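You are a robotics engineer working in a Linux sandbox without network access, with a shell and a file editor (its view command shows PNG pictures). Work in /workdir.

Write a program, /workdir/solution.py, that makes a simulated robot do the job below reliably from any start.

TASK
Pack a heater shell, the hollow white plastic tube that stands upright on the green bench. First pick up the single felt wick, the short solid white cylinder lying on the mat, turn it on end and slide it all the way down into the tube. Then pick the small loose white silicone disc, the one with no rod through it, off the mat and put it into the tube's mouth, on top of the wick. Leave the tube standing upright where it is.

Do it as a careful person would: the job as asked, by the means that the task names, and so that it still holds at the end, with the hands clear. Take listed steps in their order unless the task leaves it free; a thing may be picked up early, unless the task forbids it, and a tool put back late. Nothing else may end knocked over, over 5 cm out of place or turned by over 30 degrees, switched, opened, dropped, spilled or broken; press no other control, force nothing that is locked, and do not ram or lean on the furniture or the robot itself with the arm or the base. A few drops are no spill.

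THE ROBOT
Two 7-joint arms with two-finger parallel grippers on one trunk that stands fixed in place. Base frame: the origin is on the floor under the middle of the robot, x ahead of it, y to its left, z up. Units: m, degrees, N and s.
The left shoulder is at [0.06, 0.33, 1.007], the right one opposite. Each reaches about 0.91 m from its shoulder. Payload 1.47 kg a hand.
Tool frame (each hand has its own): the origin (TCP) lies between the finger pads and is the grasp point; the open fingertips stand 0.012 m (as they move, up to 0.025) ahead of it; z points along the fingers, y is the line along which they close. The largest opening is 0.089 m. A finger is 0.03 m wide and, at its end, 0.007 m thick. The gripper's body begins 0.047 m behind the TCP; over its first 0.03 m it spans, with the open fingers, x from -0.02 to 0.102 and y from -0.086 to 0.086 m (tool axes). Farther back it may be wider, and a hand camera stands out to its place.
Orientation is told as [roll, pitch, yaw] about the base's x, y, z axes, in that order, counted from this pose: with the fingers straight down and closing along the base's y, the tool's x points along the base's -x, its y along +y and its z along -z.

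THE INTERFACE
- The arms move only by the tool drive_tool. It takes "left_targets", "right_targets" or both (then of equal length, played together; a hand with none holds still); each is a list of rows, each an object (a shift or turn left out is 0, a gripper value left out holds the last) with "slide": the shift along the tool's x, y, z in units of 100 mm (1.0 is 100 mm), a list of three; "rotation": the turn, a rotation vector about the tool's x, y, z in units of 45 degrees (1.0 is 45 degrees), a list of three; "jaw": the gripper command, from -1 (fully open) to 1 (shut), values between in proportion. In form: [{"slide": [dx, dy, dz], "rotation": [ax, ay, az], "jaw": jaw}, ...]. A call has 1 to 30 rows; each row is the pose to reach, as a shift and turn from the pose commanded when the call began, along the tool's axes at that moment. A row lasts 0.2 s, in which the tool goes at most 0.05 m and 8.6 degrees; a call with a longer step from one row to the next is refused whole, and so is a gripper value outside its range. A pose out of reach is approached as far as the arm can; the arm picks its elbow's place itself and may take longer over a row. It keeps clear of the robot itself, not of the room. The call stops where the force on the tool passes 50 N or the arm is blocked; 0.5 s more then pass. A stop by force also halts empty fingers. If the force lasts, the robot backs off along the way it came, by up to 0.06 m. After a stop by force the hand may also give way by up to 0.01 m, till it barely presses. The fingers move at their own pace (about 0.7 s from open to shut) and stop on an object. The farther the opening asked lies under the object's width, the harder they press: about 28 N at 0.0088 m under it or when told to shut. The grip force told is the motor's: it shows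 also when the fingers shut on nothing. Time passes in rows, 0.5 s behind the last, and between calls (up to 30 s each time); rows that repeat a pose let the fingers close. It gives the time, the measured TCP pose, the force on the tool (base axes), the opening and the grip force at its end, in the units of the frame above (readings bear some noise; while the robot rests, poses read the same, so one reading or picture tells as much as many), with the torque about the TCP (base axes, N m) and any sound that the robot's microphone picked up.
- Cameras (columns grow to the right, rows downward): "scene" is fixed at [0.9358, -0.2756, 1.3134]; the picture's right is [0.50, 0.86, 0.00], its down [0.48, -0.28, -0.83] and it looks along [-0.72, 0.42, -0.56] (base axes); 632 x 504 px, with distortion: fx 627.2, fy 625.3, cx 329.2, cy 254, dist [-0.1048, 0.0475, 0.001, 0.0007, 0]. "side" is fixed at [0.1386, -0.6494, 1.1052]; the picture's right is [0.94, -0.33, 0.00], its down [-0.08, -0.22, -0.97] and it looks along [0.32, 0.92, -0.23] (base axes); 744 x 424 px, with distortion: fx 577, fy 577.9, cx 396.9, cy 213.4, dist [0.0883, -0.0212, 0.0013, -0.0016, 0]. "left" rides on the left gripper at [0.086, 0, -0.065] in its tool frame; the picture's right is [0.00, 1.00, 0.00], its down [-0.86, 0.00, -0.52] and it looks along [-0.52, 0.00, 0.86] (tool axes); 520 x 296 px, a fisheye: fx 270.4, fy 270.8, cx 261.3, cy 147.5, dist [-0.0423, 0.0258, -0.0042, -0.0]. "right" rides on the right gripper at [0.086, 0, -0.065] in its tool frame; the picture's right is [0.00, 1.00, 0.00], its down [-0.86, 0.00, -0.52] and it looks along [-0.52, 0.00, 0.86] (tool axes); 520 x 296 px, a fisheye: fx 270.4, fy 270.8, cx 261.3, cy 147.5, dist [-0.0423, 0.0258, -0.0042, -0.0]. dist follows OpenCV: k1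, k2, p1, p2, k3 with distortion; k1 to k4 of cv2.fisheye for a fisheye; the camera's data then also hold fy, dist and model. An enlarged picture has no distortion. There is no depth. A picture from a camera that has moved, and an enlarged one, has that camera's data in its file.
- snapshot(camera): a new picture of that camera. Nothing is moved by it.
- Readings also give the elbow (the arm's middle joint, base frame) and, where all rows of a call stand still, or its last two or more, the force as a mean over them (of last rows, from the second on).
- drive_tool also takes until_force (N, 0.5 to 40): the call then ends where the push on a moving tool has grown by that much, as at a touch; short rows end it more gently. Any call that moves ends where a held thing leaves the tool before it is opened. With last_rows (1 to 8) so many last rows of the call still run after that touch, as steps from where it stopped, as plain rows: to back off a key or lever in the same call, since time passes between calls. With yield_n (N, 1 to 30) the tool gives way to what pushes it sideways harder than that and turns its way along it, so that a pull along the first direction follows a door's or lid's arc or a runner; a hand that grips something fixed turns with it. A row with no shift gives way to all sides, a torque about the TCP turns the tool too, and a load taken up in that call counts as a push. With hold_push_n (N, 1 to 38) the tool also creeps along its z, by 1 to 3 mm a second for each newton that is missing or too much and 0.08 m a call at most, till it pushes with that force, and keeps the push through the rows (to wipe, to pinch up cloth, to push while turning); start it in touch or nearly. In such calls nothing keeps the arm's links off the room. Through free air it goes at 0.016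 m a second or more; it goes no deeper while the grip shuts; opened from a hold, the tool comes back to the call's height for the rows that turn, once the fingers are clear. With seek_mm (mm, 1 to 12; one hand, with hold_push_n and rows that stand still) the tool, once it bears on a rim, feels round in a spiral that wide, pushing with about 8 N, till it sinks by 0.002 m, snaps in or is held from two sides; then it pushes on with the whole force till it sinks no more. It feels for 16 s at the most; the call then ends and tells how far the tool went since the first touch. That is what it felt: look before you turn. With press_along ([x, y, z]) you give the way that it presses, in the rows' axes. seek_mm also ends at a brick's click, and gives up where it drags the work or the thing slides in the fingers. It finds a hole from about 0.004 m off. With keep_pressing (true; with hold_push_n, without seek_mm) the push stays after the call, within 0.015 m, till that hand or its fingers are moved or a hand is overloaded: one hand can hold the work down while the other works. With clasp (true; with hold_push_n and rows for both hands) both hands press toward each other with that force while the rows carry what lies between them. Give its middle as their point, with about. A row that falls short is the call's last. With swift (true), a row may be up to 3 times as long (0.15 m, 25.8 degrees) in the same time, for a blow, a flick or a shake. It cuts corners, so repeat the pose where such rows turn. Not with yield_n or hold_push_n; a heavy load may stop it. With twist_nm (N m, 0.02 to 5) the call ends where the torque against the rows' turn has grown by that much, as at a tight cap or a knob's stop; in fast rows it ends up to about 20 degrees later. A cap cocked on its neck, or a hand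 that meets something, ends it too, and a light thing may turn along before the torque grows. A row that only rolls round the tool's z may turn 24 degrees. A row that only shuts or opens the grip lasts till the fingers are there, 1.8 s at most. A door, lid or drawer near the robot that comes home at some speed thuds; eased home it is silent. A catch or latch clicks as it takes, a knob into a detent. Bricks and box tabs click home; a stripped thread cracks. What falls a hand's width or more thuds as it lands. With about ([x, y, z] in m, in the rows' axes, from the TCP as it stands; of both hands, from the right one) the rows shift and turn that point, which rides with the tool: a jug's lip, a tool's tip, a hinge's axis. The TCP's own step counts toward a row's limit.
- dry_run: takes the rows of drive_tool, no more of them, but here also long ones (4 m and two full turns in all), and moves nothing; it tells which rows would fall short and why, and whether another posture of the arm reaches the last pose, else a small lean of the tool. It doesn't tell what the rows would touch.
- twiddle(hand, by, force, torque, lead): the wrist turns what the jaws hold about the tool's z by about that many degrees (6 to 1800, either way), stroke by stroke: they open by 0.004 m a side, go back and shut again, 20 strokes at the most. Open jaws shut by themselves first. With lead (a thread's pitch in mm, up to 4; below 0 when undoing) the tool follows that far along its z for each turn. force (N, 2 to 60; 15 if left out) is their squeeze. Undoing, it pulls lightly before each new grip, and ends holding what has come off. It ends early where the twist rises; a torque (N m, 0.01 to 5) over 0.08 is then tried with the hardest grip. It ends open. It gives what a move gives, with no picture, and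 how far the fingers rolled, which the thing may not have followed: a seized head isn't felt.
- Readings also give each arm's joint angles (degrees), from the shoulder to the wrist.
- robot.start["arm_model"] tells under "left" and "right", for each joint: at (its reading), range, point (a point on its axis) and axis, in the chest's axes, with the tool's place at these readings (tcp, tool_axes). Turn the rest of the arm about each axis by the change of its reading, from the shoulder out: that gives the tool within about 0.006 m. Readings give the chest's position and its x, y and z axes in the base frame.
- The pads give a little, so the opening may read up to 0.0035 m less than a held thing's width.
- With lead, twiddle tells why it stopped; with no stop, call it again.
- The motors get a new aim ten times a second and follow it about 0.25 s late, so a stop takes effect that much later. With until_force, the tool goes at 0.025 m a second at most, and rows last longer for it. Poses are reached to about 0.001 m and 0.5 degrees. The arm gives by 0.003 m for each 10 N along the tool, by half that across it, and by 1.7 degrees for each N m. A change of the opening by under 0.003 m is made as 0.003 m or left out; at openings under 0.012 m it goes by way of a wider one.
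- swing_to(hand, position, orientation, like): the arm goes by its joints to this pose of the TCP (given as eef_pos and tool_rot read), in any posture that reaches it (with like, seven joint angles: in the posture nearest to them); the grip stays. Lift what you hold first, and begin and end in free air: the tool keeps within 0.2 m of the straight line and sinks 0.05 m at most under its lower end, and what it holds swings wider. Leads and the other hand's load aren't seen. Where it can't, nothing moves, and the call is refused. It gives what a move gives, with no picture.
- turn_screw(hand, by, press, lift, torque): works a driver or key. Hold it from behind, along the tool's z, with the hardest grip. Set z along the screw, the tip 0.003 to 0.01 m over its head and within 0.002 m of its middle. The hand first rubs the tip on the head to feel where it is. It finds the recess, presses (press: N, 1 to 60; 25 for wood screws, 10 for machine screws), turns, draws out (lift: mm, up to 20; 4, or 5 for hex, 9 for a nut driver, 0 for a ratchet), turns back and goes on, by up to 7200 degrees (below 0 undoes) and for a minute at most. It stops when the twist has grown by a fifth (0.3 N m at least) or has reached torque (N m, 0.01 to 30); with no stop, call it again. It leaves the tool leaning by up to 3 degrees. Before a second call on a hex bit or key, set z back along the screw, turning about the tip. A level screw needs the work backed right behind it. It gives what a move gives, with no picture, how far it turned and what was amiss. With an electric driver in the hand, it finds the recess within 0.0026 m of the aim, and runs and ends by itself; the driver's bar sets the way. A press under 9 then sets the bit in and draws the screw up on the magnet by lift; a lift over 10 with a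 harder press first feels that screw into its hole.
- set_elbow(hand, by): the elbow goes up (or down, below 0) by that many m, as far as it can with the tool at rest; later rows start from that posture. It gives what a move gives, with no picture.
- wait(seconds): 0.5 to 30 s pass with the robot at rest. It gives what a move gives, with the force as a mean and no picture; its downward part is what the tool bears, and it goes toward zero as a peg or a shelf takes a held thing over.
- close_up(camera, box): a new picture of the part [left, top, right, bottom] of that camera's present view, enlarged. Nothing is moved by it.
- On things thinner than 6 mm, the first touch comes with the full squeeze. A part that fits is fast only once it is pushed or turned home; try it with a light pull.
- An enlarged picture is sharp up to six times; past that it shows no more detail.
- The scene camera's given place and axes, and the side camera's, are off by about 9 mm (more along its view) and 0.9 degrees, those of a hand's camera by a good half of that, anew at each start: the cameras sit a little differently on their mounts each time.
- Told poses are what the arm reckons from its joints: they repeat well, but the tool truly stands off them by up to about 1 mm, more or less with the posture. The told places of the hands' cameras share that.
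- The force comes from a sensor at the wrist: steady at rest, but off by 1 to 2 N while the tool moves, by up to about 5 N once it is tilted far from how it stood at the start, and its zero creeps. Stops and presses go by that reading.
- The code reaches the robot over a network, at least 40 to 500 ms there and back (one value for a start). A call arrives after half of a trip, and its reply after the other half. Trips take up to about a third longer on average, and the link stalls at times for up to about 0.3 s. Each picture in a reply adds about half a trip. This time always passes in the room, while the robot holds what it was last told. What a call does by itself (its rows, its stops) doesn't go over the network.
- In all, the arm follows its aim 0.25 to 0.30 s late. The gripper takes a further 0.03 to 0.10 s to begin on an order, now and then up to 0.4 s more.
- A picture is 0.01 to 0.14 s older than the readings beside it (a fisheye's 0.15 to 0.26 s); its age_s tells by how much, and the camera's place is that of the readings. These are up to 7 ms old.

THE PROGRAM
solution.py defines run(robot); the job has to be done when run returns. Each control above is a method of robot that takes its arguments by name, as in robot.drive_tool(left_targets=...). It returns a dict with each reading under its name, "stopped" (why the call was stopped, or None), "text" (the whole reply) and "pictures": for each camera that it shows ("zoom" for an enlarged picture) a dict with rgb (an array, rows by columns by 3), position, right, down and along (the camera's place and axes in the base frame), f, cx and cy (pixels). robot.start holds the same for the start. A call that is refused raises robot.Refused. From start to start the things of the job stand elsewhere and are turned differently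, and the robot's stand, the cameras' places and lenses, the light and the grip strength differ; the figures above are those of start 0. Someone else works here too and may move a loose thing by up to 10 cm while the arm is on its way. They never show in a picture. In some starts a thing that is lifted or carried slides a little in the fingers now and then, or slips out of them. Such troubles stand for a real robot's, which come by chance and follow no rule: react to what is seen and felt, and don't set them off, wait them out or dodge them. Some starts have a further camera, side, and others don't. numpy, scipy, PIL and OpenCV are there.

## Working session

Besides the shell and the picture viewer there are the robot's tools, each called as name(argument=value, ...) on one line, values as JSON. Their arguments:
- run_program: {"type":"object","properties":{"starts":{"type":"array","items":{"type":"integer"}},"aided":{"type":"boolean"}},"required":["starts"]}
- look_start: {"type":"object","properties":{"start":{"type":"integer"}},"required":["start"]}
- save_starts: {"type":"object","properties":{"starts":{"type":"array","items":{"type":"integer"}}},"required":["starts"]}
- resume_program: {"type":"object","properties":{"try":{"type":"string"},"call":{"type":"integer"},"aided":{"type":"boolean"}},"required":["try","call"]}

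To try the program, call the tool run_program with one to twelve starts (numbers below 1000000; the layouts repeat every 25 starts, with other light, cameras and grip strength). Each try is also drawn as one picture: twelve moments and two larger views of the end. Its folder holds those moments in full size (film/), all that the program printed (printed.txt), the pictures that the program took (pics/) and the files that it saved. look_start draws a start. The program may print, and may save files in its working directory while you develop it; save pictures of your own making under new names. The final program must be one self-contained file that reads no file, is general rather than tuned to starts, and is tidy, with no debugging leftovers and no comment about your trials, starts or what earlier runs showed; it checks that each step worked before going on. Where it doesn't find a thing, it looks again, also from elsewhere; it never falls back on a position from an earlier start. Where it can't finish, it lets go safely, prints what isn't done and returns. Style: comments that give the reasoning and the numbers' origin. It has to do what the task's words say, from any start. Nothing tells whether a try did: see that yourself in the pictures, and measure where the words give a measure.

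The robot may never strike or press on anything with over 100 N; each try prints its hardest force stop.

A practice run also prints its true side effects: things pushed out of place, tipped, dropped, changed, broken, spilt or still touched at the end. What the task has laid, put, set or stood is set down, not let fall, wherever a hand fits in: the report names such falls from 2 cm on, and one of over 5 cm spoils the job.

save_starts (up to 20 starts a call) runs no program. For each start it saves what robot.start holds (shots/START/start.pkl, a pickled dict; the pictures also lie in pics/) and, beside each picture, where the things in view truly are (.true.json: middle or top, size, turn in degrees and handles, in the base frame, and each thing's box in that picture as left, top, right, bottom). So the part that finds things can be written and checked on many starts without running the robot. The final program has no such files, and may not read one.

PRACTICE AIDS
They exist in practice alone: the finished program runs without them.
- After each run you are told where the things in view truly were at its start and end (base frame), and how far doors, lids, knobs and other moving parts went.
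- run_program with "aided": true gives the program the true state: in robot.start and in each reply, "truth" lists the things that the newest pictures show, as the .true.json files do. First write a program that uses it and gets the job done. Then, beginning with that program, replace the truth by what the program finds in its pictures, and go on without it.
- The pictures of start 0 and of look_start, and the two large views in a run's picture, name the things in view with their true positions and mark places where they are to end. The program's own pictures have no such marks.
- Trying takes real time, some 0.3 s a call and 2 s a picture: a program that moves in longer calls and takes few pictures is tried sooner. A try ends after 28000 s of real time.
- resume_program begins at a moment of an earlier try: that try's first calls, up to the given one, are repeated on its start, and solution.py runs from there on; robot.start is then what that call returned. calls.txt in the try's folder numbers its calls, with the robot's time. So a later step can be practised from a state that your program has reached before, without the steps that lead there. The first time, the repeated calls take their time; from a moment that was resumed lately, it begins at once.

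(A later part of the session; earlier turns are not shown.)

View /tmp/v.png

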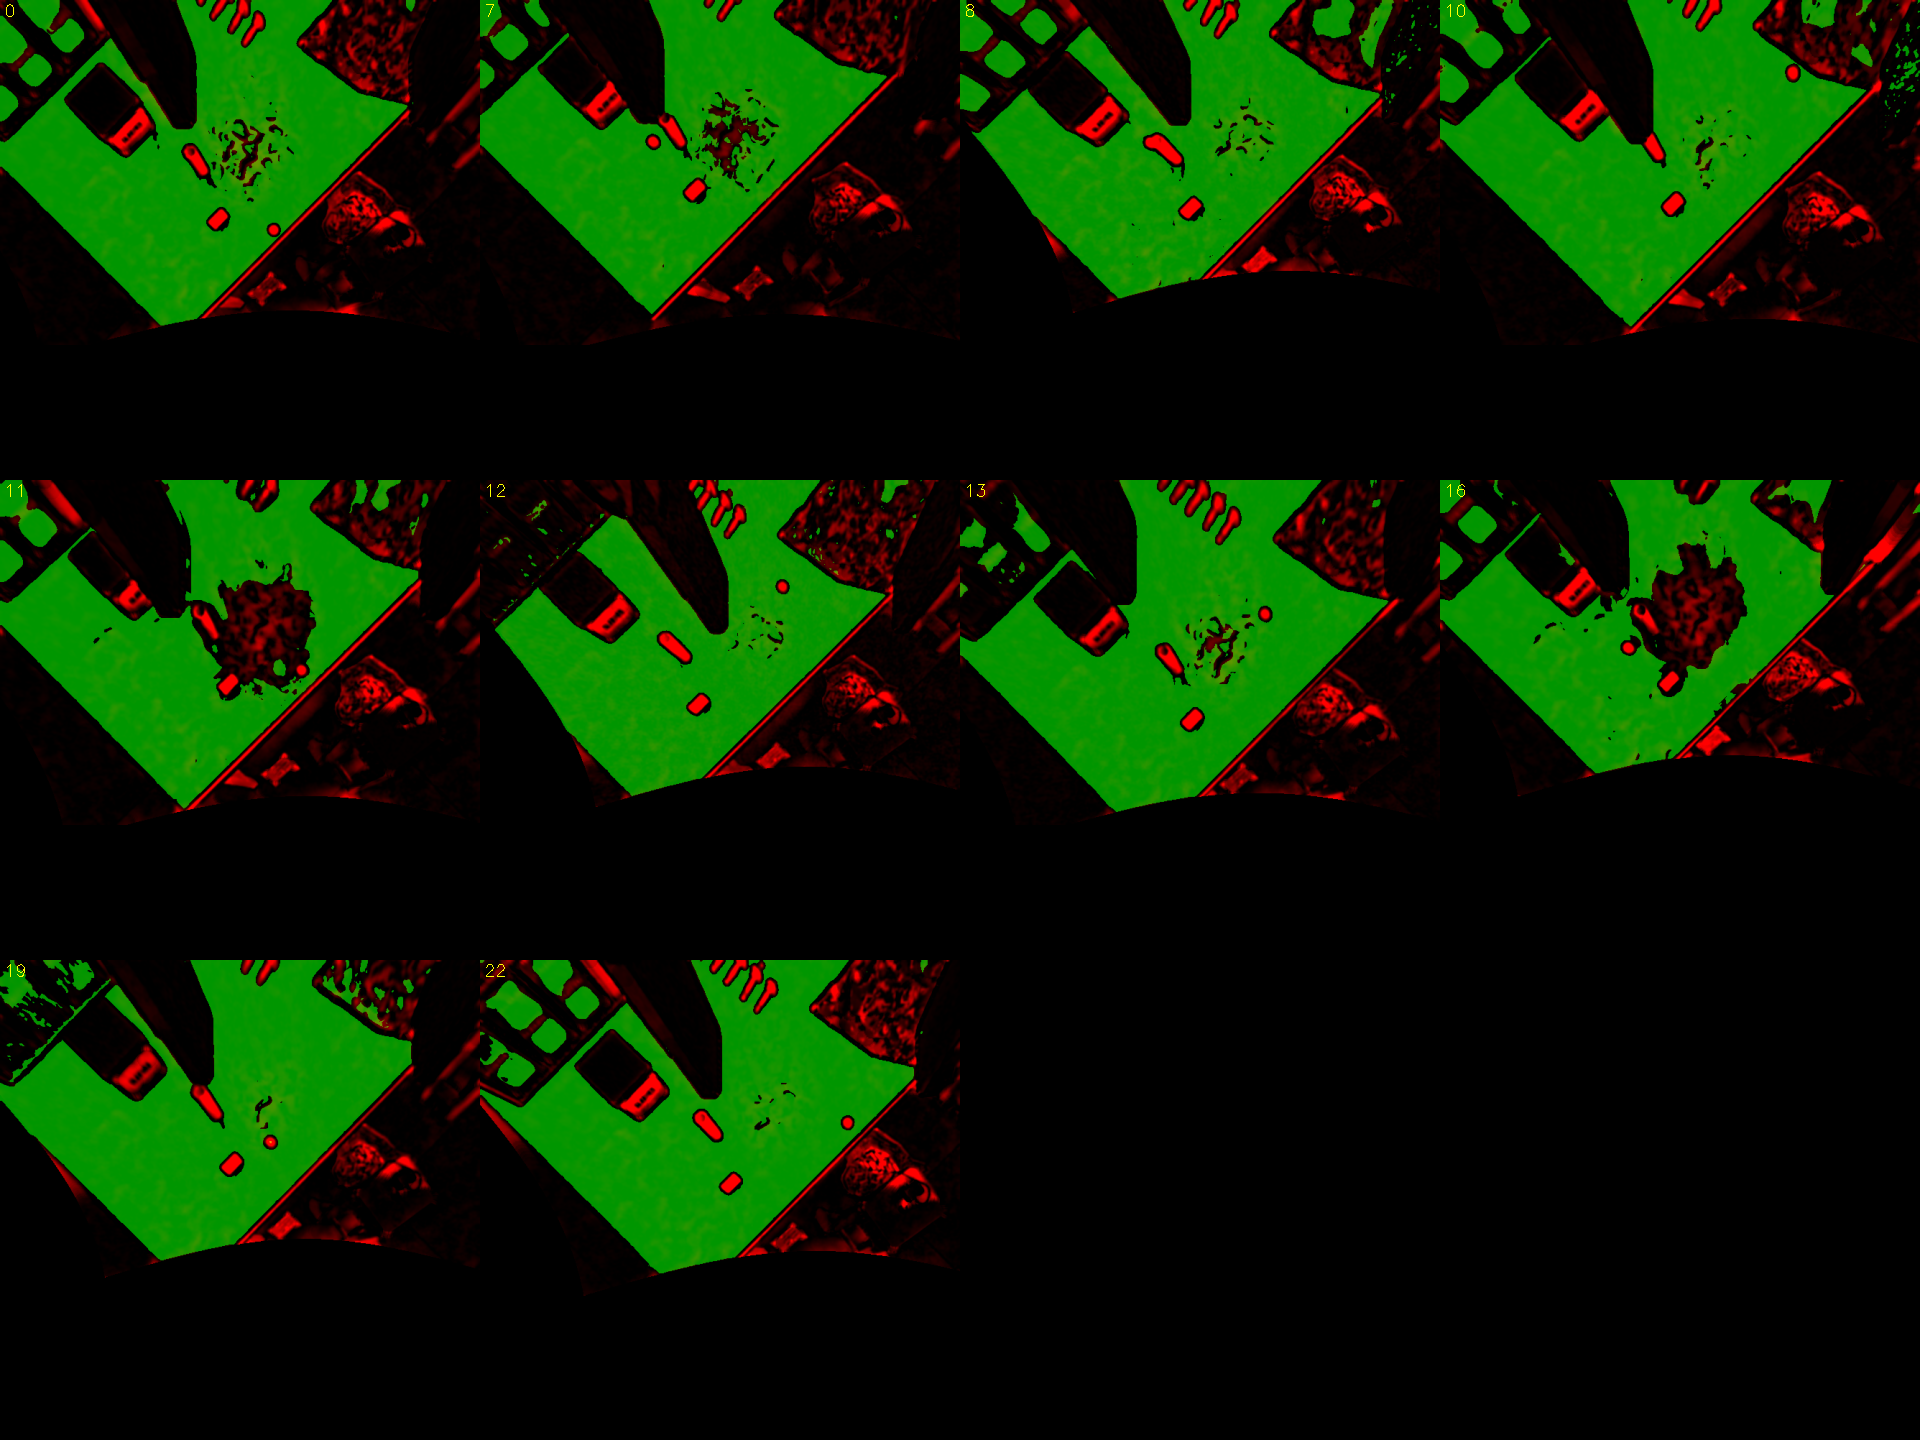

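```bash
cd /workdir; ls; ls dev runs; cat dev/p1_vision.py
```

```text
dev
pics
runs
shots
solution.py
start0
dev:
base.py
e1.py
e2.py
e3.py
e4.py
fit0.py
p1_vision.py
show.py
topview.py
viz.py

runs:
003_start0
004_start0
005_start0
006_start0
import cv2
import numpy as np
from scipy.ndimage import map_coordinates
from scipy.optimize import least_squares
from scipy.spatial.transform import Rotation

MM = 0.001
UP = np.array([0.0, 0.0, 1.0])


# ---------------------------------------------------------------- geometry

def unit(v):
    return v / np.linalg.norm(v, axis=-1, keepdims=True)


def turn(vector):
    return Rotation.from_rotvec(vector).as_matrix()


def turn_of(matrix):
    return Rotation.from_matrix(matrix).as_rotvec()


def heading(degrees):
    return np.array([np.cos(np.radians(degrees)), np.sin(np.radians(degrees)), 0.0])


def bearing(v):
    return np.degrees(np.arctan2(v[1], v[0]))


def wrap(degrees):
    return (degrees + 180.0) % 360.0 - 180.0


def angle_between(a, b):
    return np.degrees(np.arccos(np.clip(unit(a) @ unit(b), -1.0, 1.0)))


class Pose:
    """A place p and axes R (as columns). a * b is b, given in a's frame, seen from outside."""

    def __init__(self, p, R=np.eye(3)):
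        self.p, self.R = np.array(p, float), np.array(R, float)

    def __mul__(self, other):
        return Pose(self.at(other.p), self.R @ other.R)

    def at(self, local):
        return np.asarray(local) @ self.R.T + self.p

    def inverse(self):
        return Pose(-self.R.T @ self.p, self.R.T)

    def moved(self, shift=(0, 0, 0), rotation=(0, 0, 0)):
        return Pose(self.p + shift, turn(rotation) @ self.R)

    @property
    def axis(self):
        return self.R[:, 2]


def lying(place, degrees):
    """The pose of a cylinder on its side, its axis along that heading."""
    axis = heading(degrees)
    return Pose(place, np.c_[UP, np.cross(axis, UP), axis])


# ---------------------------------------------------------------- the parts

class Part:
    """A faceted round part about its z axis; rings are (radius, height) in mm."""

    def __init__(self, name, facets, rings, hole=0.0):
        self.name, self.facets, self.hole = name, facets, hole * MM
        a = np.arange(facets) * 2 * np.pi / facets
        self.rings = np.array([np.c_[r * np.cos(a), r * np.sin(a), z + 0 * a] for r, z in rings]) * MM
        self.radius = max(r for r, _ in rings) * MM
        self.length = np.ptp([z for _, z in rings]) * MM

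    def edges(self, view, pose):
        """The edges that show from this view, as rows of (start, end, sense, is_outline).

        Sense is +1 where the part's surface lies inside the edge and -1 round a hole."""
        corners = self.rings.reshape(-1, 3)
        hull = cv2.convexHull(view.project(pose.at(corners)).astype(np.float32), returnPoints=False)[:, 0]
        found = [(corners[i], corners[j], 1, True) for i, j in zip(hull, np.roll(hull, -1))]
        facing = unit(view.pose.p - pose.p) @ pose.axis
        if self.hole and abs(facing) > 0.35:
            ring = unit(self.rings[0][::2] * [1, 1, 0]) * self.hole + [0, 0, np.sign(facing) * self.length / 2]
            found += [(a, b, -1, False) for a, b in zip(ring, np.roll(ring, -1, 0))]
        return found


class Tube(Part):
    """Its origin is the middle of the mouth; both edges of the rim show from above."""

    def edges(self, view, pose):
        foot, outer, inner = self.rings
        found = [(a, b, 1, True) for a, b in zip(outer, np.roll(outer, -1, 0))]
        found += [(a, b, -1, True) for a, b in zip(inner, np.roll(inner, -1, 0))]
        return found + [(a, b, 1, False) for a, b, _, _ in super().edges(view, pose) if min(a[2], b[2]) < 0]


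# Sizes of the parts, measured in calibrated close-ups. Wick and disc have a 0.6 mm chamfer at both ends.
TUBE = Tube("tube", 18, [(10.4, -50.0), (10.4, 0.0), (9.4, 0.0)])
WICK = Part("wick", 20, [(7.9, -18.0), (8.5, -17.4), (8.5, 17.4), (7.9, 18.0)], hole=1.0)
DISC = Part("disc", 20, [(8.4, -2.5), (9.0, -1.9), (9.0, 1.9), (8.4, 2.5)], hole=0.9)


# ---------------------------------------------------------------- seeing

class View:
    """A picture with its camera's pose; correction is the true camera in the frame of the told one."""

    def __init__(self, picture, correction=Pose([0, 0, 0])):
        axes = np.c_[picture["right"], picture["down"], picture["along"]]
        self.picture = picture
        self.told = Pose(picture["position"], Rotation.from_matrix(axes).as_matrix())
        self.pose = self.told * correction
        self.rgb = np.asarray(picture["rgb"], np.float32)
        self.size = np.array(self.rgb.shape[1::-1])
        self.focal = np.array([picture["f"], picture.get("fy", picture["f"])])
        self.middle = np.array([picture["cx"], picture["cy"]])

    def project(self, points):
        q = (np.asarray(points) - self.pose.p) @ self.pose.R
        flat, depth, k = q[..., :2], q[..., 2:], self.picture.get("dist")
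        if k is None:
            return flat / depth * self.focal + self.middle
        radius = np.linalg.norm(flat, axis=-1, keepdims=True) + 1e-12
        t = np.minimum(np.arctan2(radius, depth), 1.5)
        bent = t * (1 + k[0] * t ** 2 + k[1] * t ** 4 + k[2] * t ** 6 + k[3] * t ** 8)
        return flat / radius * bent * self.focal + self.middle

    def ray(self, pixel):
        """The line of sight through a pixel of an enlarged (undistorted) picture."""
        return unit(self.pose.R @ np.r_[(pixel - self.middle) / self.focal, 1.0])

    def inside(self, pixels, margin=0):
        return np.all((pixels >= margin) & (pixels < self.size - 1 - margin), axis=-1)


class Marks:
    """Points along a part's edges, about every millimetre, with the edge's normal in the picture."""

    def __init__(self, view, part, pose):
        start, end, sense, main = (np.array(column) for column in zip(*part.edges(view, pose)))
        count = np.clip(np.round(np.linalg.norm(end - start, axis=1) / MM), 1, 16).astype(int)
        edge = np.repeat(np.arange(len(count)), count)
        share = np.concatenate([(np.arange(n) + 0.5) / n for n in count])
        self.local = start[edge] + (end - start)[edge] * share[:, None]
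        self.main = main[edge]
        self.pixels = view.project(pose.at(self.local))
        self.along = unit(view.project(pose.at(end)) - view.project(pose.at(start)))[edge]
        normal = self.along @ [[0, -1], [1, 0]]
        # Normals point away from the part's surface: judged against a point on the axis just behind the edge.
        hub = self.local * [0, 0, 1]
        away = self.pixels - view.project(pose.at(hub))
        self.normal = normal * (np.sign(np.sum(normal * away, axis=1)) * sense[edge])[:, None]


def search(view, part, guesses, reach, level=True):
    """Slides the edges of each guessed pose over the picture by up to reach (m); returns the best pose.

    With level, the part keeps its height, else its distance from the camera."""
    small = cv2.GaussianBlur(cv2.resize(view.rgb, None, fx=0.5, fy=0.5, interpolation=cv2.INTER_AREA), (0, 0), 0.9)
    gy, gx = np.gradient(small, axis=(0, 1))
    across = [np.linalg.norm(gx * np.cos(a) + gy * np.sin(a), axis=2) for a in np.arange(12) * np.pi / 12]
    # An edge counts by how far it runs the right way; it is capped, so that faint edges count nearly like strong ones.
    rating = [(across[b] - 0.5 * across[b - 6]) / (across[b] + 0.5 * across[b - 6] + 8.0) for b in range(12)]
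    distance = np.linalg.norm(guesses[0].p - view.pose.p)
    span = int(reach / distance * view.focal[0] / 2) + 1
    rating = [np.pad(r, 2 * span) for r in rating]
    best = (-np.inf,)
    for pose in guesses:
        marks = Marks(view, part, pose)
        bins = np.round(np.arctan2(marks.normal[:, 1], marks.normal[:, 0]) * 12 / np.pi).astype(int) % 12
        corners = np.round((marks.pixels - 0.5) / 2).astype(int) + span
        total = np.zeros((2 * span + 1, 2 * span + 1), np.float32)
        for (u, v), b in zip(corners, bins):
            patch = rating[b][max(v, 0):v + 2 * span + 1, max(u, 0):u + 2 * span + 1]
            if patch.shape == total.shape:
                total += patch
        v, u = np.unravel_index(total.argmax(), total.shape)
        best = max(best, (total[v, u] / len(bins), pose, 2.0 * (np.array([u, v]) - span)), key=lambda b: b[0])
    _, pose, shift = best
    ray, offset = view.ray(view.project(pose.p) + shift), pose.p - view.pose.p
    return Pose(view.pose.p + ray * (offset[2] / ray[2] if level else np.linalg.norm(offset)), pose.R)


def nearest_edges(view, smooth, marks, reach):
    """For each mark, how far along its normal the picture's edge lies (px), and that edge's contrast."""
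    steps = np.arange(-reach - 1.5, reach + 1.51, 0.5)
    spots = (marks.pixels[:, None, None] + marks.normal[:, None, None] * steps[:, None, None]
             + marks.along[:, None, None] * np.array([-2.0, 0.0, 2.0])[:, None])
    profile = np.stack([map_coordinates(smooth[..., c], [spots[..., 1], spots[..., 0]], order=1, mode="nearest").mean(2)
                        for c in range(3)], -1)
    drop = profile[:, :-4] - profile[:, 4:]
    # The parts are mostly paler than what lies behind them, most of all in red; the other sense counts less.
    contrast = np.linalg.norm(drop, axis=2) / np.sqrt(3) * np.where(drop[..., 0] > 0, 1.0, 0.4)
    steps, left, mid, right = steps[3:-3], contrast[:, :-2], contrast[:, 1:-1], contrast[:, 2:]
    peaks = np.where((mid >= left) & (mid > right), mid, 0.0)
    k = np.argmax(np.sqrt(peaks) * np.exp(-0.5 * (steps / reach) ** 2), axis=1)
    left, mid, right, peak = (a[np.arange(len(k)), k] for a in (left, mid, right, peaks))
    offset = steps[k] + 0.25 * np.clip((left - right) / np.minimum(left - 2 * mid + right, -1e-6), -1, 1)
    return offset, peak * view.inside(marks.pixels, 3)


def squashed(pose, way, share):
    """The pose with its part pressed to this share of its width along way."""
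    return Pose(pose.p, (np.eye(3) + (share - 1) * np.outer(way, way)) @ pose.R)


class Fit:
    """A part's pose, fitted to the edges in an enlarged picture.

    What is known beforehand: the expected pose, the spread (m) of its place along the columns of frame,
    and that of its axis (degrees). pinch is (way, share) for a soft part that the jaws press flatter.
    hidden(pixels) rules out marks that something covers. support is the share of the main edges
    that the picture bears out."""

    def __init__(self, view, part, start, expected=None, doubt=(5 * MM,) * 3, lean_doubt=5.0,
                 frame=np.eye(3), pinch=None, hidden=None):
        self.view, self.part, self.hidden = view, part, hidden
        self.expected = expected or start
        self.way, self.share = pinch or (UP, 1.0)
        # Weights of what is known: place, axis, the turn about the axis (free), squash, and swell.
        # Swell (px) is how much fatter blur and glare make a pale part look; it is about half a pixel.
        self.weights = 1 / np.r_[doubt, [np.radians(lean_doubt)] * 3, 0.05 if pinch else 1e-5, 0.5]
        self.frame = frame
        self.smooth = cv2.GaussianBlur(view.rgb, (0, 0), 0.7)
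        rough = self.settle(start, self.share, (6, 4))
        # How the facets stand is unknown, so three turns within one facet are tried.
        tries = [self.settle(rough[1].moved(rotation=rough[1].axis * 2 * np.pi / part.facets * k / 3), rough[2], (3, 2.5, 2, 2))
                 for k in range(3)]
        _, self.pose, self.share, self.support, self.swell = max(tries, key=lambda t: t[0])

    def settle(self, pose, share, reaches):
        """Gauss-Newton with outliers played down, looking for edges ever nearer to the model's."""
        swell = 0.0
        for reach in reaches:
            marks = Marks(self.view, self.part, squashed(pose, self.way, share))
            offset, contrast = nearest_edges(self.view, self.smooth, marks, reach)
            seen = np.ones(len(offset), bool) if self.hidden is None else ~self.hidden(marks.pixels)
            weight = np.clip((contrast - 2.5) / 10, 0, 1) * seen
            target = marks.pixels + marks.normal * offset[:, None]

            def misfit(step):
                trial = pose.moved(step[:3], step[3:6])
                pixels = self.view.project(squashed(trial, self.way, share + step[6]).at(marks.local))
                known = np.r_[(trial.p - self.expected.p) @ self.frame, np.cross(self.expected.axis, trial.axis),
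                              share + step[6] - self.share, swell + step[7]]
                return np.r_[np.sum((pixels - target) * marks.normal, axis=1) + swell + step[7], known * self.weights]

            for _ in range(3):
                error = misfit(np.zeros(8))
                slope = np.array([misfit(step) - error for step in np.eye(8) * 1e-6]).T / 1e-6
                trust = np.r_[weight / 0.5 ** 2 / (1 + (error[:-8] / (0.25 * reach)) ** 2), np.ones(8)]
                damping = np.diag([0, 0, 0, 100, 100, 100, 0, 0])
                step = -np.linalg.solve(slope.T @ (slope * trust[:, None]) + damping, slope.T @ (trust * error))
                pose, share, swell = pose.moved(step[:3], step[3:6]), share + step[6], swell + step[7]
        error, counted = misfit(np.zeros(8))[:-8], marks.main & seen
        support = np.sum((abs(error) < 0.9) & (contrast > 4) & counted) / max(counted.sum(), 1)
        return np.mean(weight * np.exp(-(error / 0.5) ** 2)), pose, share, support, swell


class Plan:
    """A wide picture laid flat on the bench, over all that the arms can reach."""

    CELL = 1.5 * MM
    CORNER = np.array([0.22, -0.5])
    SHAPE = (480, 668)

    def __init__(self, view, bench):
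        self.view, self.bench = view, bench
        pixels = view.project(self.place(np.stack(np.indices(self.SHAPE), -1))).astype(np.float32)
        rgb = cv2.GaussianBlur(cv2.remap(view.rgb, pixels[..., 0], pixels[..., 1], cv2.INTER_LINEAR), (0, 0), 1.0)
        red, green, blue = np.moveaxis(rgb, -1, 0)
        # Pale things stand out most in red; an opening wider than any of the parts gives their background.
        ground = cv2.morphologyEx(red, cv2.MORPH_OPEN, cv2.getStructuringElement(cv2.MORPH_ELLIPSE, (23, 23)))
        self.pale = (red - ground) * view.inside(pixels, 2)
        # The mat is green, or grey where it mirrors a lamp, and without the creases of bags and boxes.
        steep = np.hypot(*np.gradient(red))
        calm = cv2.blur(steep, (5, 5)) < 2.5
        glare = (red < 1.12 * green) & (green > 120) & (cv2.blur(steep, (21, 21)) < 1.6)
        self.mat = (((green > 1.1 * red) & (green > 35)) | glare) & (blue < 1.35 * green) & calm

    @classmethod
    def cell(cls, points):
        return np.clip(np.round((np.asarray(points)[..., :2] - cls.CORNER) / cls.CELL).astype(int), 0, np.array(cls.SHAPE) - 1)

    def place(self, cells):
        xy = cells * self.CELL + self.CORNER
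        return np.concatenate([xy, np.full(xy.shape[:-1] + (1,), self.bench)], -1)

    def blobs(self):
        """Pale patches that lie on the mat: (place, width, length, how much of the surround is mat)."""
        peak = cv2.dilate(self.pale, np.ones((13, 13)))
        count, labels, stats, middles = cv2.connectedComponentsWithStats(((self.pale > 0.42 * peak) & (peak > 16)).astype(np.uint8))
        found = []
        for k in range(1, count):
            left, top, width, height, area = stats[k]
            if not 30 <= area <= 1300:
                continue
            window = np.s_[max(top - 14, 0):top + height + 14, max(left - 14, 0):left + width + 14]
            patch = labels[window] == k
            gap = cv2.distanceTransform((~patch).astype(np.uint8), cv2.DIST_L2, 3)
            surround = self.mat[window][(gap > 6) & (gap < 13)].mean()
            sides = np.sort(cv2.minAreaRect(np.argwhere(patch).astype(np.float32))[1]) + 1
            if surround > 0.3 and area > 0.45 * sides.prod():
                found.append((self.place(middles[k][::-1]), *(sides * self.CELL), surround))
        return found

    def candidates(self, part):
        """Where this part may be, the likeliest first: patches about as large as it would look there."""
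        ranked = []
        for place, width, length, surround in self.blobs():
            sight = place - self.view.pose.p
            slant = np.linalg.norm(sight[:2]) / -sight[2]
            height = {TUBE: TUBE.length, WICK: 2 * WICK.radius, DISC: DISC.length}[part]
            wanted = WICK.length + 0.3 * height * slant if part is WICK else 2 * part.radius + height * slant
            misfit = abs(np.log(width / (2 * part.radius))) + abs(np.log(length / wanted))
            if misfit < 0.8:
                ranked.append((misfit + 0.5 * (1 - surround), place + sight * (height / 2) / sight[2]))
        return [place for _, place in sorted(ranked, key=lambda r: r[0])]
```

```bash
cd /workdir; cat dev/base.py; echo ------; cat dev/e4.py; echo ------; cat dev/fit0.py; echo -----; cat dev/show.py; echo ----; cat dev/viz.py; echo ---; cat /tmp/a.py
```

```text
import numpy as np, cv2, pickle, time
from scipy.spatial.transform import Rotation as Rot
R0=np.diag([-1.,1,-1])
def rot_of(rpy): return Rot.from_euler('xyz',rpy,degrees=True).as_matrix()@R0
def rpy_of(R): return Rot.from_matrix(R@R0).as_euler('xyz',degrees=True).tolist()
class A:
    def __init__(s,robot): s.r=robot; s.last=robot.start; s.log=[]
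    def pose(s,h): return np.array(s.last[h+'_eef_pos']),rot_of(s.last[h+'_tool_rot'])
    def rows(s,h,p,R=None,step=0.04,jaw=None,astep=8.0):
        p0,Rc=s.pose(h)
        if R is None: R=Rc
        d=Rc.T@(np.array(p)-p0); w=Rot.from_matrix(Rc.T@R).as_rotvec()
        n=int(max(1,np.ceil(np.linalg.norm(d)/step),np.ceil(np.degrees(np.linalg.norm(w))/astep)))
        rows=[{'slide':(d*10*k/n).tolist(),'rotation':(np.degrees(w)/45*k/n).tolist()} for k in range(1,n+1)]
        if jaw is not None:
            for r in rows: r['jaw']=jaw
        return rows
    def move(s,h,p,R=None,step=0.04,jaw=None,**kw):
        rows=s.rows(h,p,R,step,jaw)
        s.last=s.r.drive_tool(**{h+'_targets':rows},**kw)
        print('move',h,np.round(p,4),'->',s.last[h+'_eef_pos'],s.last[h+'_tool_rot'],s.last[h+'_joint angles'],s.last[h+'_contact_force'],s.last[h+'_width'],s.last['stopped'],list(s.last.get('pictures',{})),s.last['time'])
        return s.last
    def jaw(s,h,j):
        s.last=s.r.drive_tool(**{h+'_targets':[{'jaw':j}]})
        print('jaw',j,s.last[h+'_width'],s.last[h+'_finger_force'],s.last[h+'_eef_pos'],s.last[h+'_contact_force'])
    def keep(s,tag,pic):
        s.log.append((tag,dict(pic),{k:v for k,v in s.last.items() if k not in('pictures','arm_model')}))
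        cv2.imwrite(f'my_{tag}.png',pic['rgb'][...,::-1]); pickle.dump(s.log,open('log.pkl','wb'))
    def snap(s,c,tag):
        r=s.r.snapshot(camera=c); p=r['pictures'][c]; s.keep(tag,p); return p
    def zoom(s,c,box,tag):
        r=s.r.close_up(camera=c,box=[float(b) for b in box]); p=r['pictures']['zoom']; s.keep(tag,p)
        print(tag,box,{k:(v if k!='rgb' else v.shape) for k,v in p.items()}); return p
def project(pic,X):
    X=np.atleast_2d(X)-pic['position']
    x,y,z=X@pic['right'],X@pic['down'],X@pic['along']
    if pic.get('model')=='fisheye':
        r=np.hypot(x,y)+1e-12; t=np.arctan2(r,z); k=pic['dist']
        td=t*(1+k[0]*t**2+k[1]*t**4+k[2]*t**6+k[3]*t**8); a,b=x/r*td,y/r*td
    else: a,b=x/z,y/z
    return np.c_[pic['f']*a+pic['cx'],pic.get('fy',pic['f'])*b+pic['cy']]
def att(az,lean):
    a,l=np.radians([az,lean])
    x=np.array([np.cos(l)*np.cos(a),np.cos(l)*np.sin(a),np.sin(l)]); z=np.array([np.sin(l)*np.cos(a),np.sin(l)*np.sin(a),-np.cos(l)])
    return np.c_[x,np.cross(z,x),z]
def jaw_for(w): return 1-2*w/0.0889
def go(a,h,pt,az,lean,local=(0,0,0),**kw):
    R=att(az,lean); return a.move(h,np.array(pt)-R@np.array(local),R,**kw)
def look(a,h,X,half,tag):
    a.last=a.r.wait(seconds=0.5)
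    p,R=a.pose(h)
    base=dict(a.r.start['pictures'][h]); 
    Rs=rot_of(a.r.start[h+'_tool_rot']); ps=np.array(a.r.start[h+'_eef_pos'])
    for k in('right','down','along'): base[k]=R@Rs.T@base[k]
    base['position']=p+R@Rs.T@(base['position']-ps)
    u=project(base,X)[0]; u=np.clip(u,half,[520-half,296-half])
    r=a.r.close_up(camera=h,box=[float(b) for b in(u[0]-half,u[1]-half,u[0]+half,u[1]+half)])
    a.keep(tag,r['pictures']['zoom'])
------
def run(robot):
    a=A(robot)
    T=np.array([0.58,0.085,0.80]); W=np.array([0.474,0.05,0.758]); D=np.array([0.454,-0.065,0.755])
    h='right'
    a.move('left',[0.35,0.42,1.1])
    P=np.array([0.58,-0.08,0.75]); tip=(0,0,0.025)
    go(a,h,P+[0,0,0.15],120,0,tip,jaw=jaw_for(0.018)); go(a,h,P+[0,0,0.15],30,0,tip)
    for lean in [0,10,20,30,45,-10,0]:
        loc=(-0.015*np.sign(lean),0,0.025)
        go(a,h,P+[0,0,0.03],30,lean,loc); go(a,h,P+[0,0,0.005],30,lean,loc)
        go(a,h,P-[0,0,0.004],30,lean,loc,step=0.0005,until_force=3)
        a.last=robot.wait(seconds=0.5); p,R=a.pose(h)
        print('TOUCH',lean,np.round((p+R@loc-P)*1000,1),a.last[h+'_contact_force'],a.last[h+'_width'])
        go(a,h,P+[0,0,0.03],30,lean,loc)
    go(a,h,P+[0,0,0.12],30,0,tip,jaw=jaw_for(0.04))
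    k=0
    for az,lean,dz in [(35,15,0.03),(-15,15,0.03),(85,15,0.03),(85,45,0.04),(35,45,0.04),(35,15,0.07),(35,30,0.02)]:
        go(a,h,T+[0,0,dz],az,lean,tip); look(a,h,T,45,f'cal{k}'); k+=1
    # wick
    go(a,h,T+[0,0,0.08],35,15,tip)
    go(a,h,W+[0,0,0.10],135,-10,tip,jaw=jaw_for(0.034))
    u=np.array([1,-1,0])/2**.5
    E=W-u*0.018; 
    loc=(-0.009,0,0.020)
    go(a,h,E+[0,0,0.03],135,-10,loc); look(a,h,W,55,'w0')
    go(a,h,E+[0,0,0.012],135,-10,loc); look(a,h,W,55,'w1')
    go(a,h,E+[0,0,0.0025],135,-10,loc,step=0.002,until_force=3); look(a,h,W,55,'w2')
    a.jaw(h,jaw_for(0.014)); look(a,h,W,55,'w3')
    go(a,h,E+[0,0,0.12],135,-10,loc); p,R=a.pose(h); look(a,h,p+R@[-0.022,0,0.015],55,'w4')
    go(a,h,T+[0,0,0.10],80,35,loc)
    go(a,h,T+[0,0,0.07],80,80,loc);a.snap(h,'w5f')
    go(a,h,T+[0,0,0.045],80,80,loc); p,R=a.pose(h); look(a,h,p+R@[-0.022,0,0.015],55,'w5');a.snap('scene','sc');a.snap('side','si')
    go(a,h,T+[-0.005,-0.03,0.045],80,80,loc); look(a,h,T,55,'w6');a.snap(h,'w6f')
------
import numpy as np,cv2,pickle,sys
from scipy.optimize import least_squares
from scipy.ndimage import map_coordinates
from scipy.spatial.transform import Rotation as Rot
sys.path.insert(0,'dev'); from base import *; from show import show
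log=pickle.load(open('runs/006_start0/log.pkl','rb'))
def cam(pic): return np.c_[pic['right'],pic['down'],pic['along']]
def proj(pic,X): 
    q=(X-pic['position'])@cam(pic); return q[...,:2]/q[...,2:]*pic['f']+[pic['cx'],pic['cy']]
def sample(img,uv): return map_coordinates(img,[uv[...,1],uv[...,0]],order=1,mode='nearest')
def poly(c,r,ph,n=18,ts=(0.25,0.5,0.75),tilt=(0,0)):
    a=ph+np.arange(n)*2*np.pi/n; V=np.c_[np.cos(a),np.sin(a),0*a]*r; W=np.roll(V,-1,0)
    P=np.concatenate([V+(W-V)*t for t in ts]); T=np.concatenate([W-V]*len(ts))
    M=Rot.from_rotvec([*tilt,0]).as_matrix()
    return P@M.T+c,T@M.T
res=[];ims=[]
for tag,pic,st in log:
    if not tag.startswith('cal'): continue
    g=cv2.GaussianBlur(pic['rgb'].astype(np.float32).mean(2),(0,0),0.8)
    best=(-1e9,)
    a=np.linspace(0,2*np.pi,48,endpoint=False); U=np.c_[np.cos(a),np.sin(a),0*a]
    d=np.arange(-0.012,0.012,0.0003); C=np.stack([*np.meshgrid(0.58+d,0.085+d),np.full((len(d),len(d)),0.8)],-1).reshape(-1,1,3)
    for r in (0.0094,0.0097,0.010):
        m,i,o=[sample(g,proj(pic,C+U*(r+e))) for e in(0,-0.001,0.001)]
        sc=(np.clip(m-i,-30,30)+np.clip(m-o,-30,30)).mean(1); k=sc.argmax()
        if sc[k]>best[0]: best=(sc[k],C[k,0],r)
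    x=np.r_[best[1],np.radians(-45),0.00055,0,0]
    def model(x):
        P1,T1=poly(x[:3],0.0098+x[4],x[3],tilt=x[5:7]); P2,T2=poly(x[:3],0.0098-x[4],x[3],tilt=x[5:7]); return np.r_[P1,P2],np.r_[T1,T2]
    for reach in (7,4,2.5,2):
        P,T=model(x); uv=proj(pic,P); t=proj(pic,P+T*0.01)-uv; n=np.c_[t[:,1],-t[:,0]]; n/=np.linalg.norm(n,axis=1)[:,None]
        n*=np.sign(((uv-uv.mean(0))*n).sum(1))[:,None]; n[54:]*=-1
        s=np.arange(-reach-1,reach+1.01,0.25); t/=np.linalg.norm(t,axis=1)[:,None]
        pr=np.mean([sample(g,uv[:,None]+n[:,None]*s[None,:,None]+k*t[:,None]) for k in(-2,-1,0,1,2)],0)
        gr=pr[:,:-8]-pr[:,8:]; ss=s[4:-4]; k=gr.argmax(1).clip(1,len(ss)-2); ii=np.arange(len(k))
        l,c,r=gr[ii,k-1],gr[ii,k],gr[ii,k+1]; off=ss[k]+0.25*np.clip(0.5*(l-r)/np.minimum(l-2*c+r,-1e-6),-1,1)
        w=np.clip(c/20,0,1); E=uv+n*off[:,None]
        f=lambda x:((proj(pic,model(x)[0])-E)*n).sum(1)*w
        x=least_squares(f,x,loss='cauchy',f_scale=0.4,x_scale=[1e-4,1e-4,1e-4,1e-2,1e-4,1e-2,1e-2]).x
    print(tag,np.round(x[:3]*1000,2),np.degrees(x[3]).round(1),(x[4]*1000).round(3),np.degrees(x[5:]).round(2),np.median(abs(f(x))).round(3),best[0].round(1))
    res.append((pic,(x[:3]-pic['position'])@cam(pic),Rot.from_rotvec([*x[5:7],0]).apply([0,0,1])@cam(pic),st))
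def f(y):
    out=[]
    for pic,q,nn,st in res:
        M=Rot.from_rotvec(y[3:6]).as_matrix()
        out.append((pic['position']+cam(pic)@(M@q*y[9]+y[:3])-y[6:9])*1000/0.2)
    return np.r_[np.concatenate(out),y[:3]/0.005,y[3:6]/0.01]
y=least_squares(f,np.r_[np.zeros(6),0.58,0.085,0.8,1],x_scale=1e-3); J=y.jac; y=y.x
print(np.round(y[:3]*1000,2),np.degrees(y[3:6]).round(2),np.round(y[6:9]*1000,2),y[9]*9.8); print((f(y)[:-6].reshape(-1,3)*0.2).round(2)); print(np.sqrt(np.diag(np.linalg.inv(J.T@J)))*1000)
for pic,q,nn,st in res: print((cam(pic)@Rot.from_rotvec(y[3:6]).as_matrix()@nn*57.3).round(2)[:2], (rot_of(st['right_tool_rot']).T@(pic['position']-st['right_eef_pos'])*1000).round(1), (rot_of(st['right_tool_rot']).T@cam(pic)).round(4)[:,[0,2]].T.tolist())
-----
import sys,cv2,numpy as np,glob,os
def show(paths,cols=4,size=480,out='/tmp/v.png'):
    ims=[]
    for p in paths:
        im=cv2.imread(p) if isinstance(p,str) else p[1][...,::-1].copy()
        s=size/max(im.shape[:2]); im=cv2.resize(im,None,fx=s,fy=s,interpolation=cv2.INTER_AREA)
        im=np.pad(im,((0,size-im.shape[0]),(0,size-im.shape[1]),(0,0)))
        cv2.putText(im,os.path.basename(p)[:-4] if isinstance(p,str) else p[0],(4,16),0,0.55,(0,255,255),1); ims.append(im)
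    while len(ims)%cols: ims.append(np.zeros_like(ims[0]))
    cv2.imwrite(out,np.vstack([np.hstack(ims[i:i+cols]) for i in range(0,len(ims),cols)]))
if __name__=='__main__':
    d=sorted(glob.glob('/workdir/runs/*'))[-1] if sys.argv[1]=='last' else sys.argv[1]
    show([f'{d}/my_{t}.png' for t in sys.argv[2:]])
----
import sys; sys.path.insert(0,'/workdir/dev')
from show import show
import numpy as np,cv2
def overlay(S,view,part,pose,crop=True):
    im=np.ascontiguousarray(view.rgb.astype(np.uint8)); m=S.Marks(view,part,pose)
    off,con=S.nearest_edges(view,cv2.GaussianBlur(view.rgb,(0,0),0.7),m,2.5)
    for p,o,c in zip(m.pixels,off,con):
        cv2.circle(im,tuple(int(x) for x in np.round(p*16)),20,(0,255,0) if abs(o)<1.2 and c>4 else (255,0,0),-1,cv2.LINE_AA,4)
    if crop:
        lo,hi=m.pixels.min(0),m.pixels.max(0); c=(lo+hi)/2; h=(hi-lo).max()/2+25
        x0,y0=np.maximum(c-h,0).astype(int); im=im[y0:int(c[1]+h),x0:int(c[0]+h)]
    return im if im.size else np.zeros((10,10,3),np.uint8)
---
import sys,pickle,time,json; sys.path.insert(0,'dev')
import p1_vision as S; from p1_vision import *; from viz import *
ims=[]
for s in range(40):
    st=pickle.load(open(f'shots/{s}/start.pkl','rb'))
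    th=json.load(open(f'shots/{s}/pics/000_right.true.json'))['things']
    W=np.array([t['centre'] for t in th if t['name']=='fibre wick'][0]); T=W+[0.106,0.0354,0.017]
    line=f'{s}'
    for c in('right','left'):
        P=Plan(View(st['pictures'][c]),0.75)
        ct,cw,cd=[P.candidates(p) for p in(TUBE,WICK,DISC)]
        rank=lambda cs,X:([f'{i}:{np.linalg.norm(q-X)*1000:.0f}' for i,q in enumerate(cs) if np.linalg.norm(q-X)<0.03] or ['--'])[0]+f'/{len(cs)}'
        line+=f' | T {rank(ct,T):8} W {rank(cw,W):8} D {str([q[:2].round(2).tolist() for q in cd[:2]]):30}/{len(cd)}'
        if s in(0,7,10,11,12,16,19,13,8,22) and c=='right':
            im=np.dstack([np.clip(P.pale*4,0,255),P.mat*150,P.mat*0]).astype(np.uint8); ims.append((str(s),im[::-1,::-1]))
    print(line)
show(ims,4,480)
```

View /workdir/start0/pics/000_scene.png

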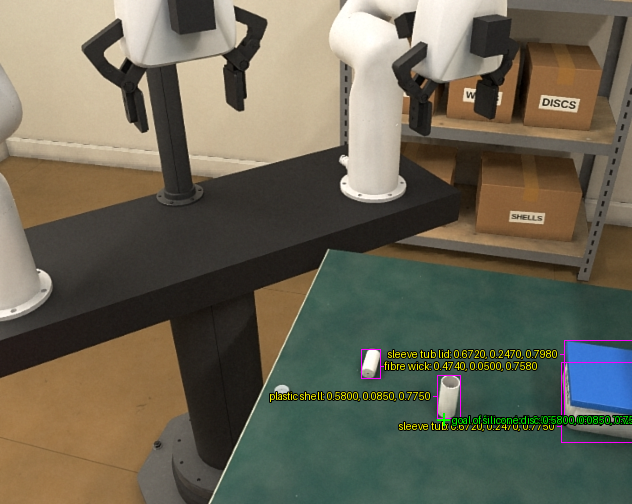

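```bash
cd /workdir; python3 dev/show.py runs/006_start0 cal0 cal3 w0 w2 w3 w4 w5 w5f w6 w6f sc si; cat shots/0/pics/000_right.true.json | head -c 3000
```

```text
{"time_s": 0.0, "things": [{"name": "fibre wick", "centre": [0.474, 0.05, 0.758], "size": [0.017, 0.017, 0.036], "yaw": 45.0, "tilt": 90, "foot_top_z": [0.749, 0.768], "box": [339, 109, 361, 130]}, {"name": "first shell bore", "top": [0.58, 0.085, 0.752], "size": [0.019, 0.019], "yaw": -45.0}, {"name": "silicone disc", "centre": [0.454, -0.065, 0.753], "size": [0.018, 0.018, 0.005], "yaw": -70.0, "tilt": 0, "foot_top_z": [0.75, 0.755]}, {"name": "plastic shell", "centre": [0.58, 0.085, 0.775], "size": [0.021, 0.02, 0.05], "yaw": -45.0, "tilt": 0, "foot_top_z": [0.75, 0.8], "box": [352, 164, 370, 188]}, {"name": "sleeve tub lid", "centre": [0.672, 0.247, 0.798], "size": [0.098, 0.098, 0.01], "yaw": -44.0, "tilt": 0, "foot_top_z": [0.793, 0.803], "box": [390, 186, 444, 236]}, {"name": "sleeve tub", "centre": [0.672, 0.247, 0.775], "size": [0.09, 0.09, 0.05], "yaw": -44.0, "tilt": 0, "foot_top_z": [0.75, 0.8], "box": [389, 178, 427, 212]}, {"name": "plastic shell", "centre": [0.704, 0.486, 0.869], "size": [0.021, 0.02, 0.05], "yaw": 45.0, "tilt": 90, "foot_top_z": [0.859, 0.879], "box": [483, 219, 503, 239]}]}
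```

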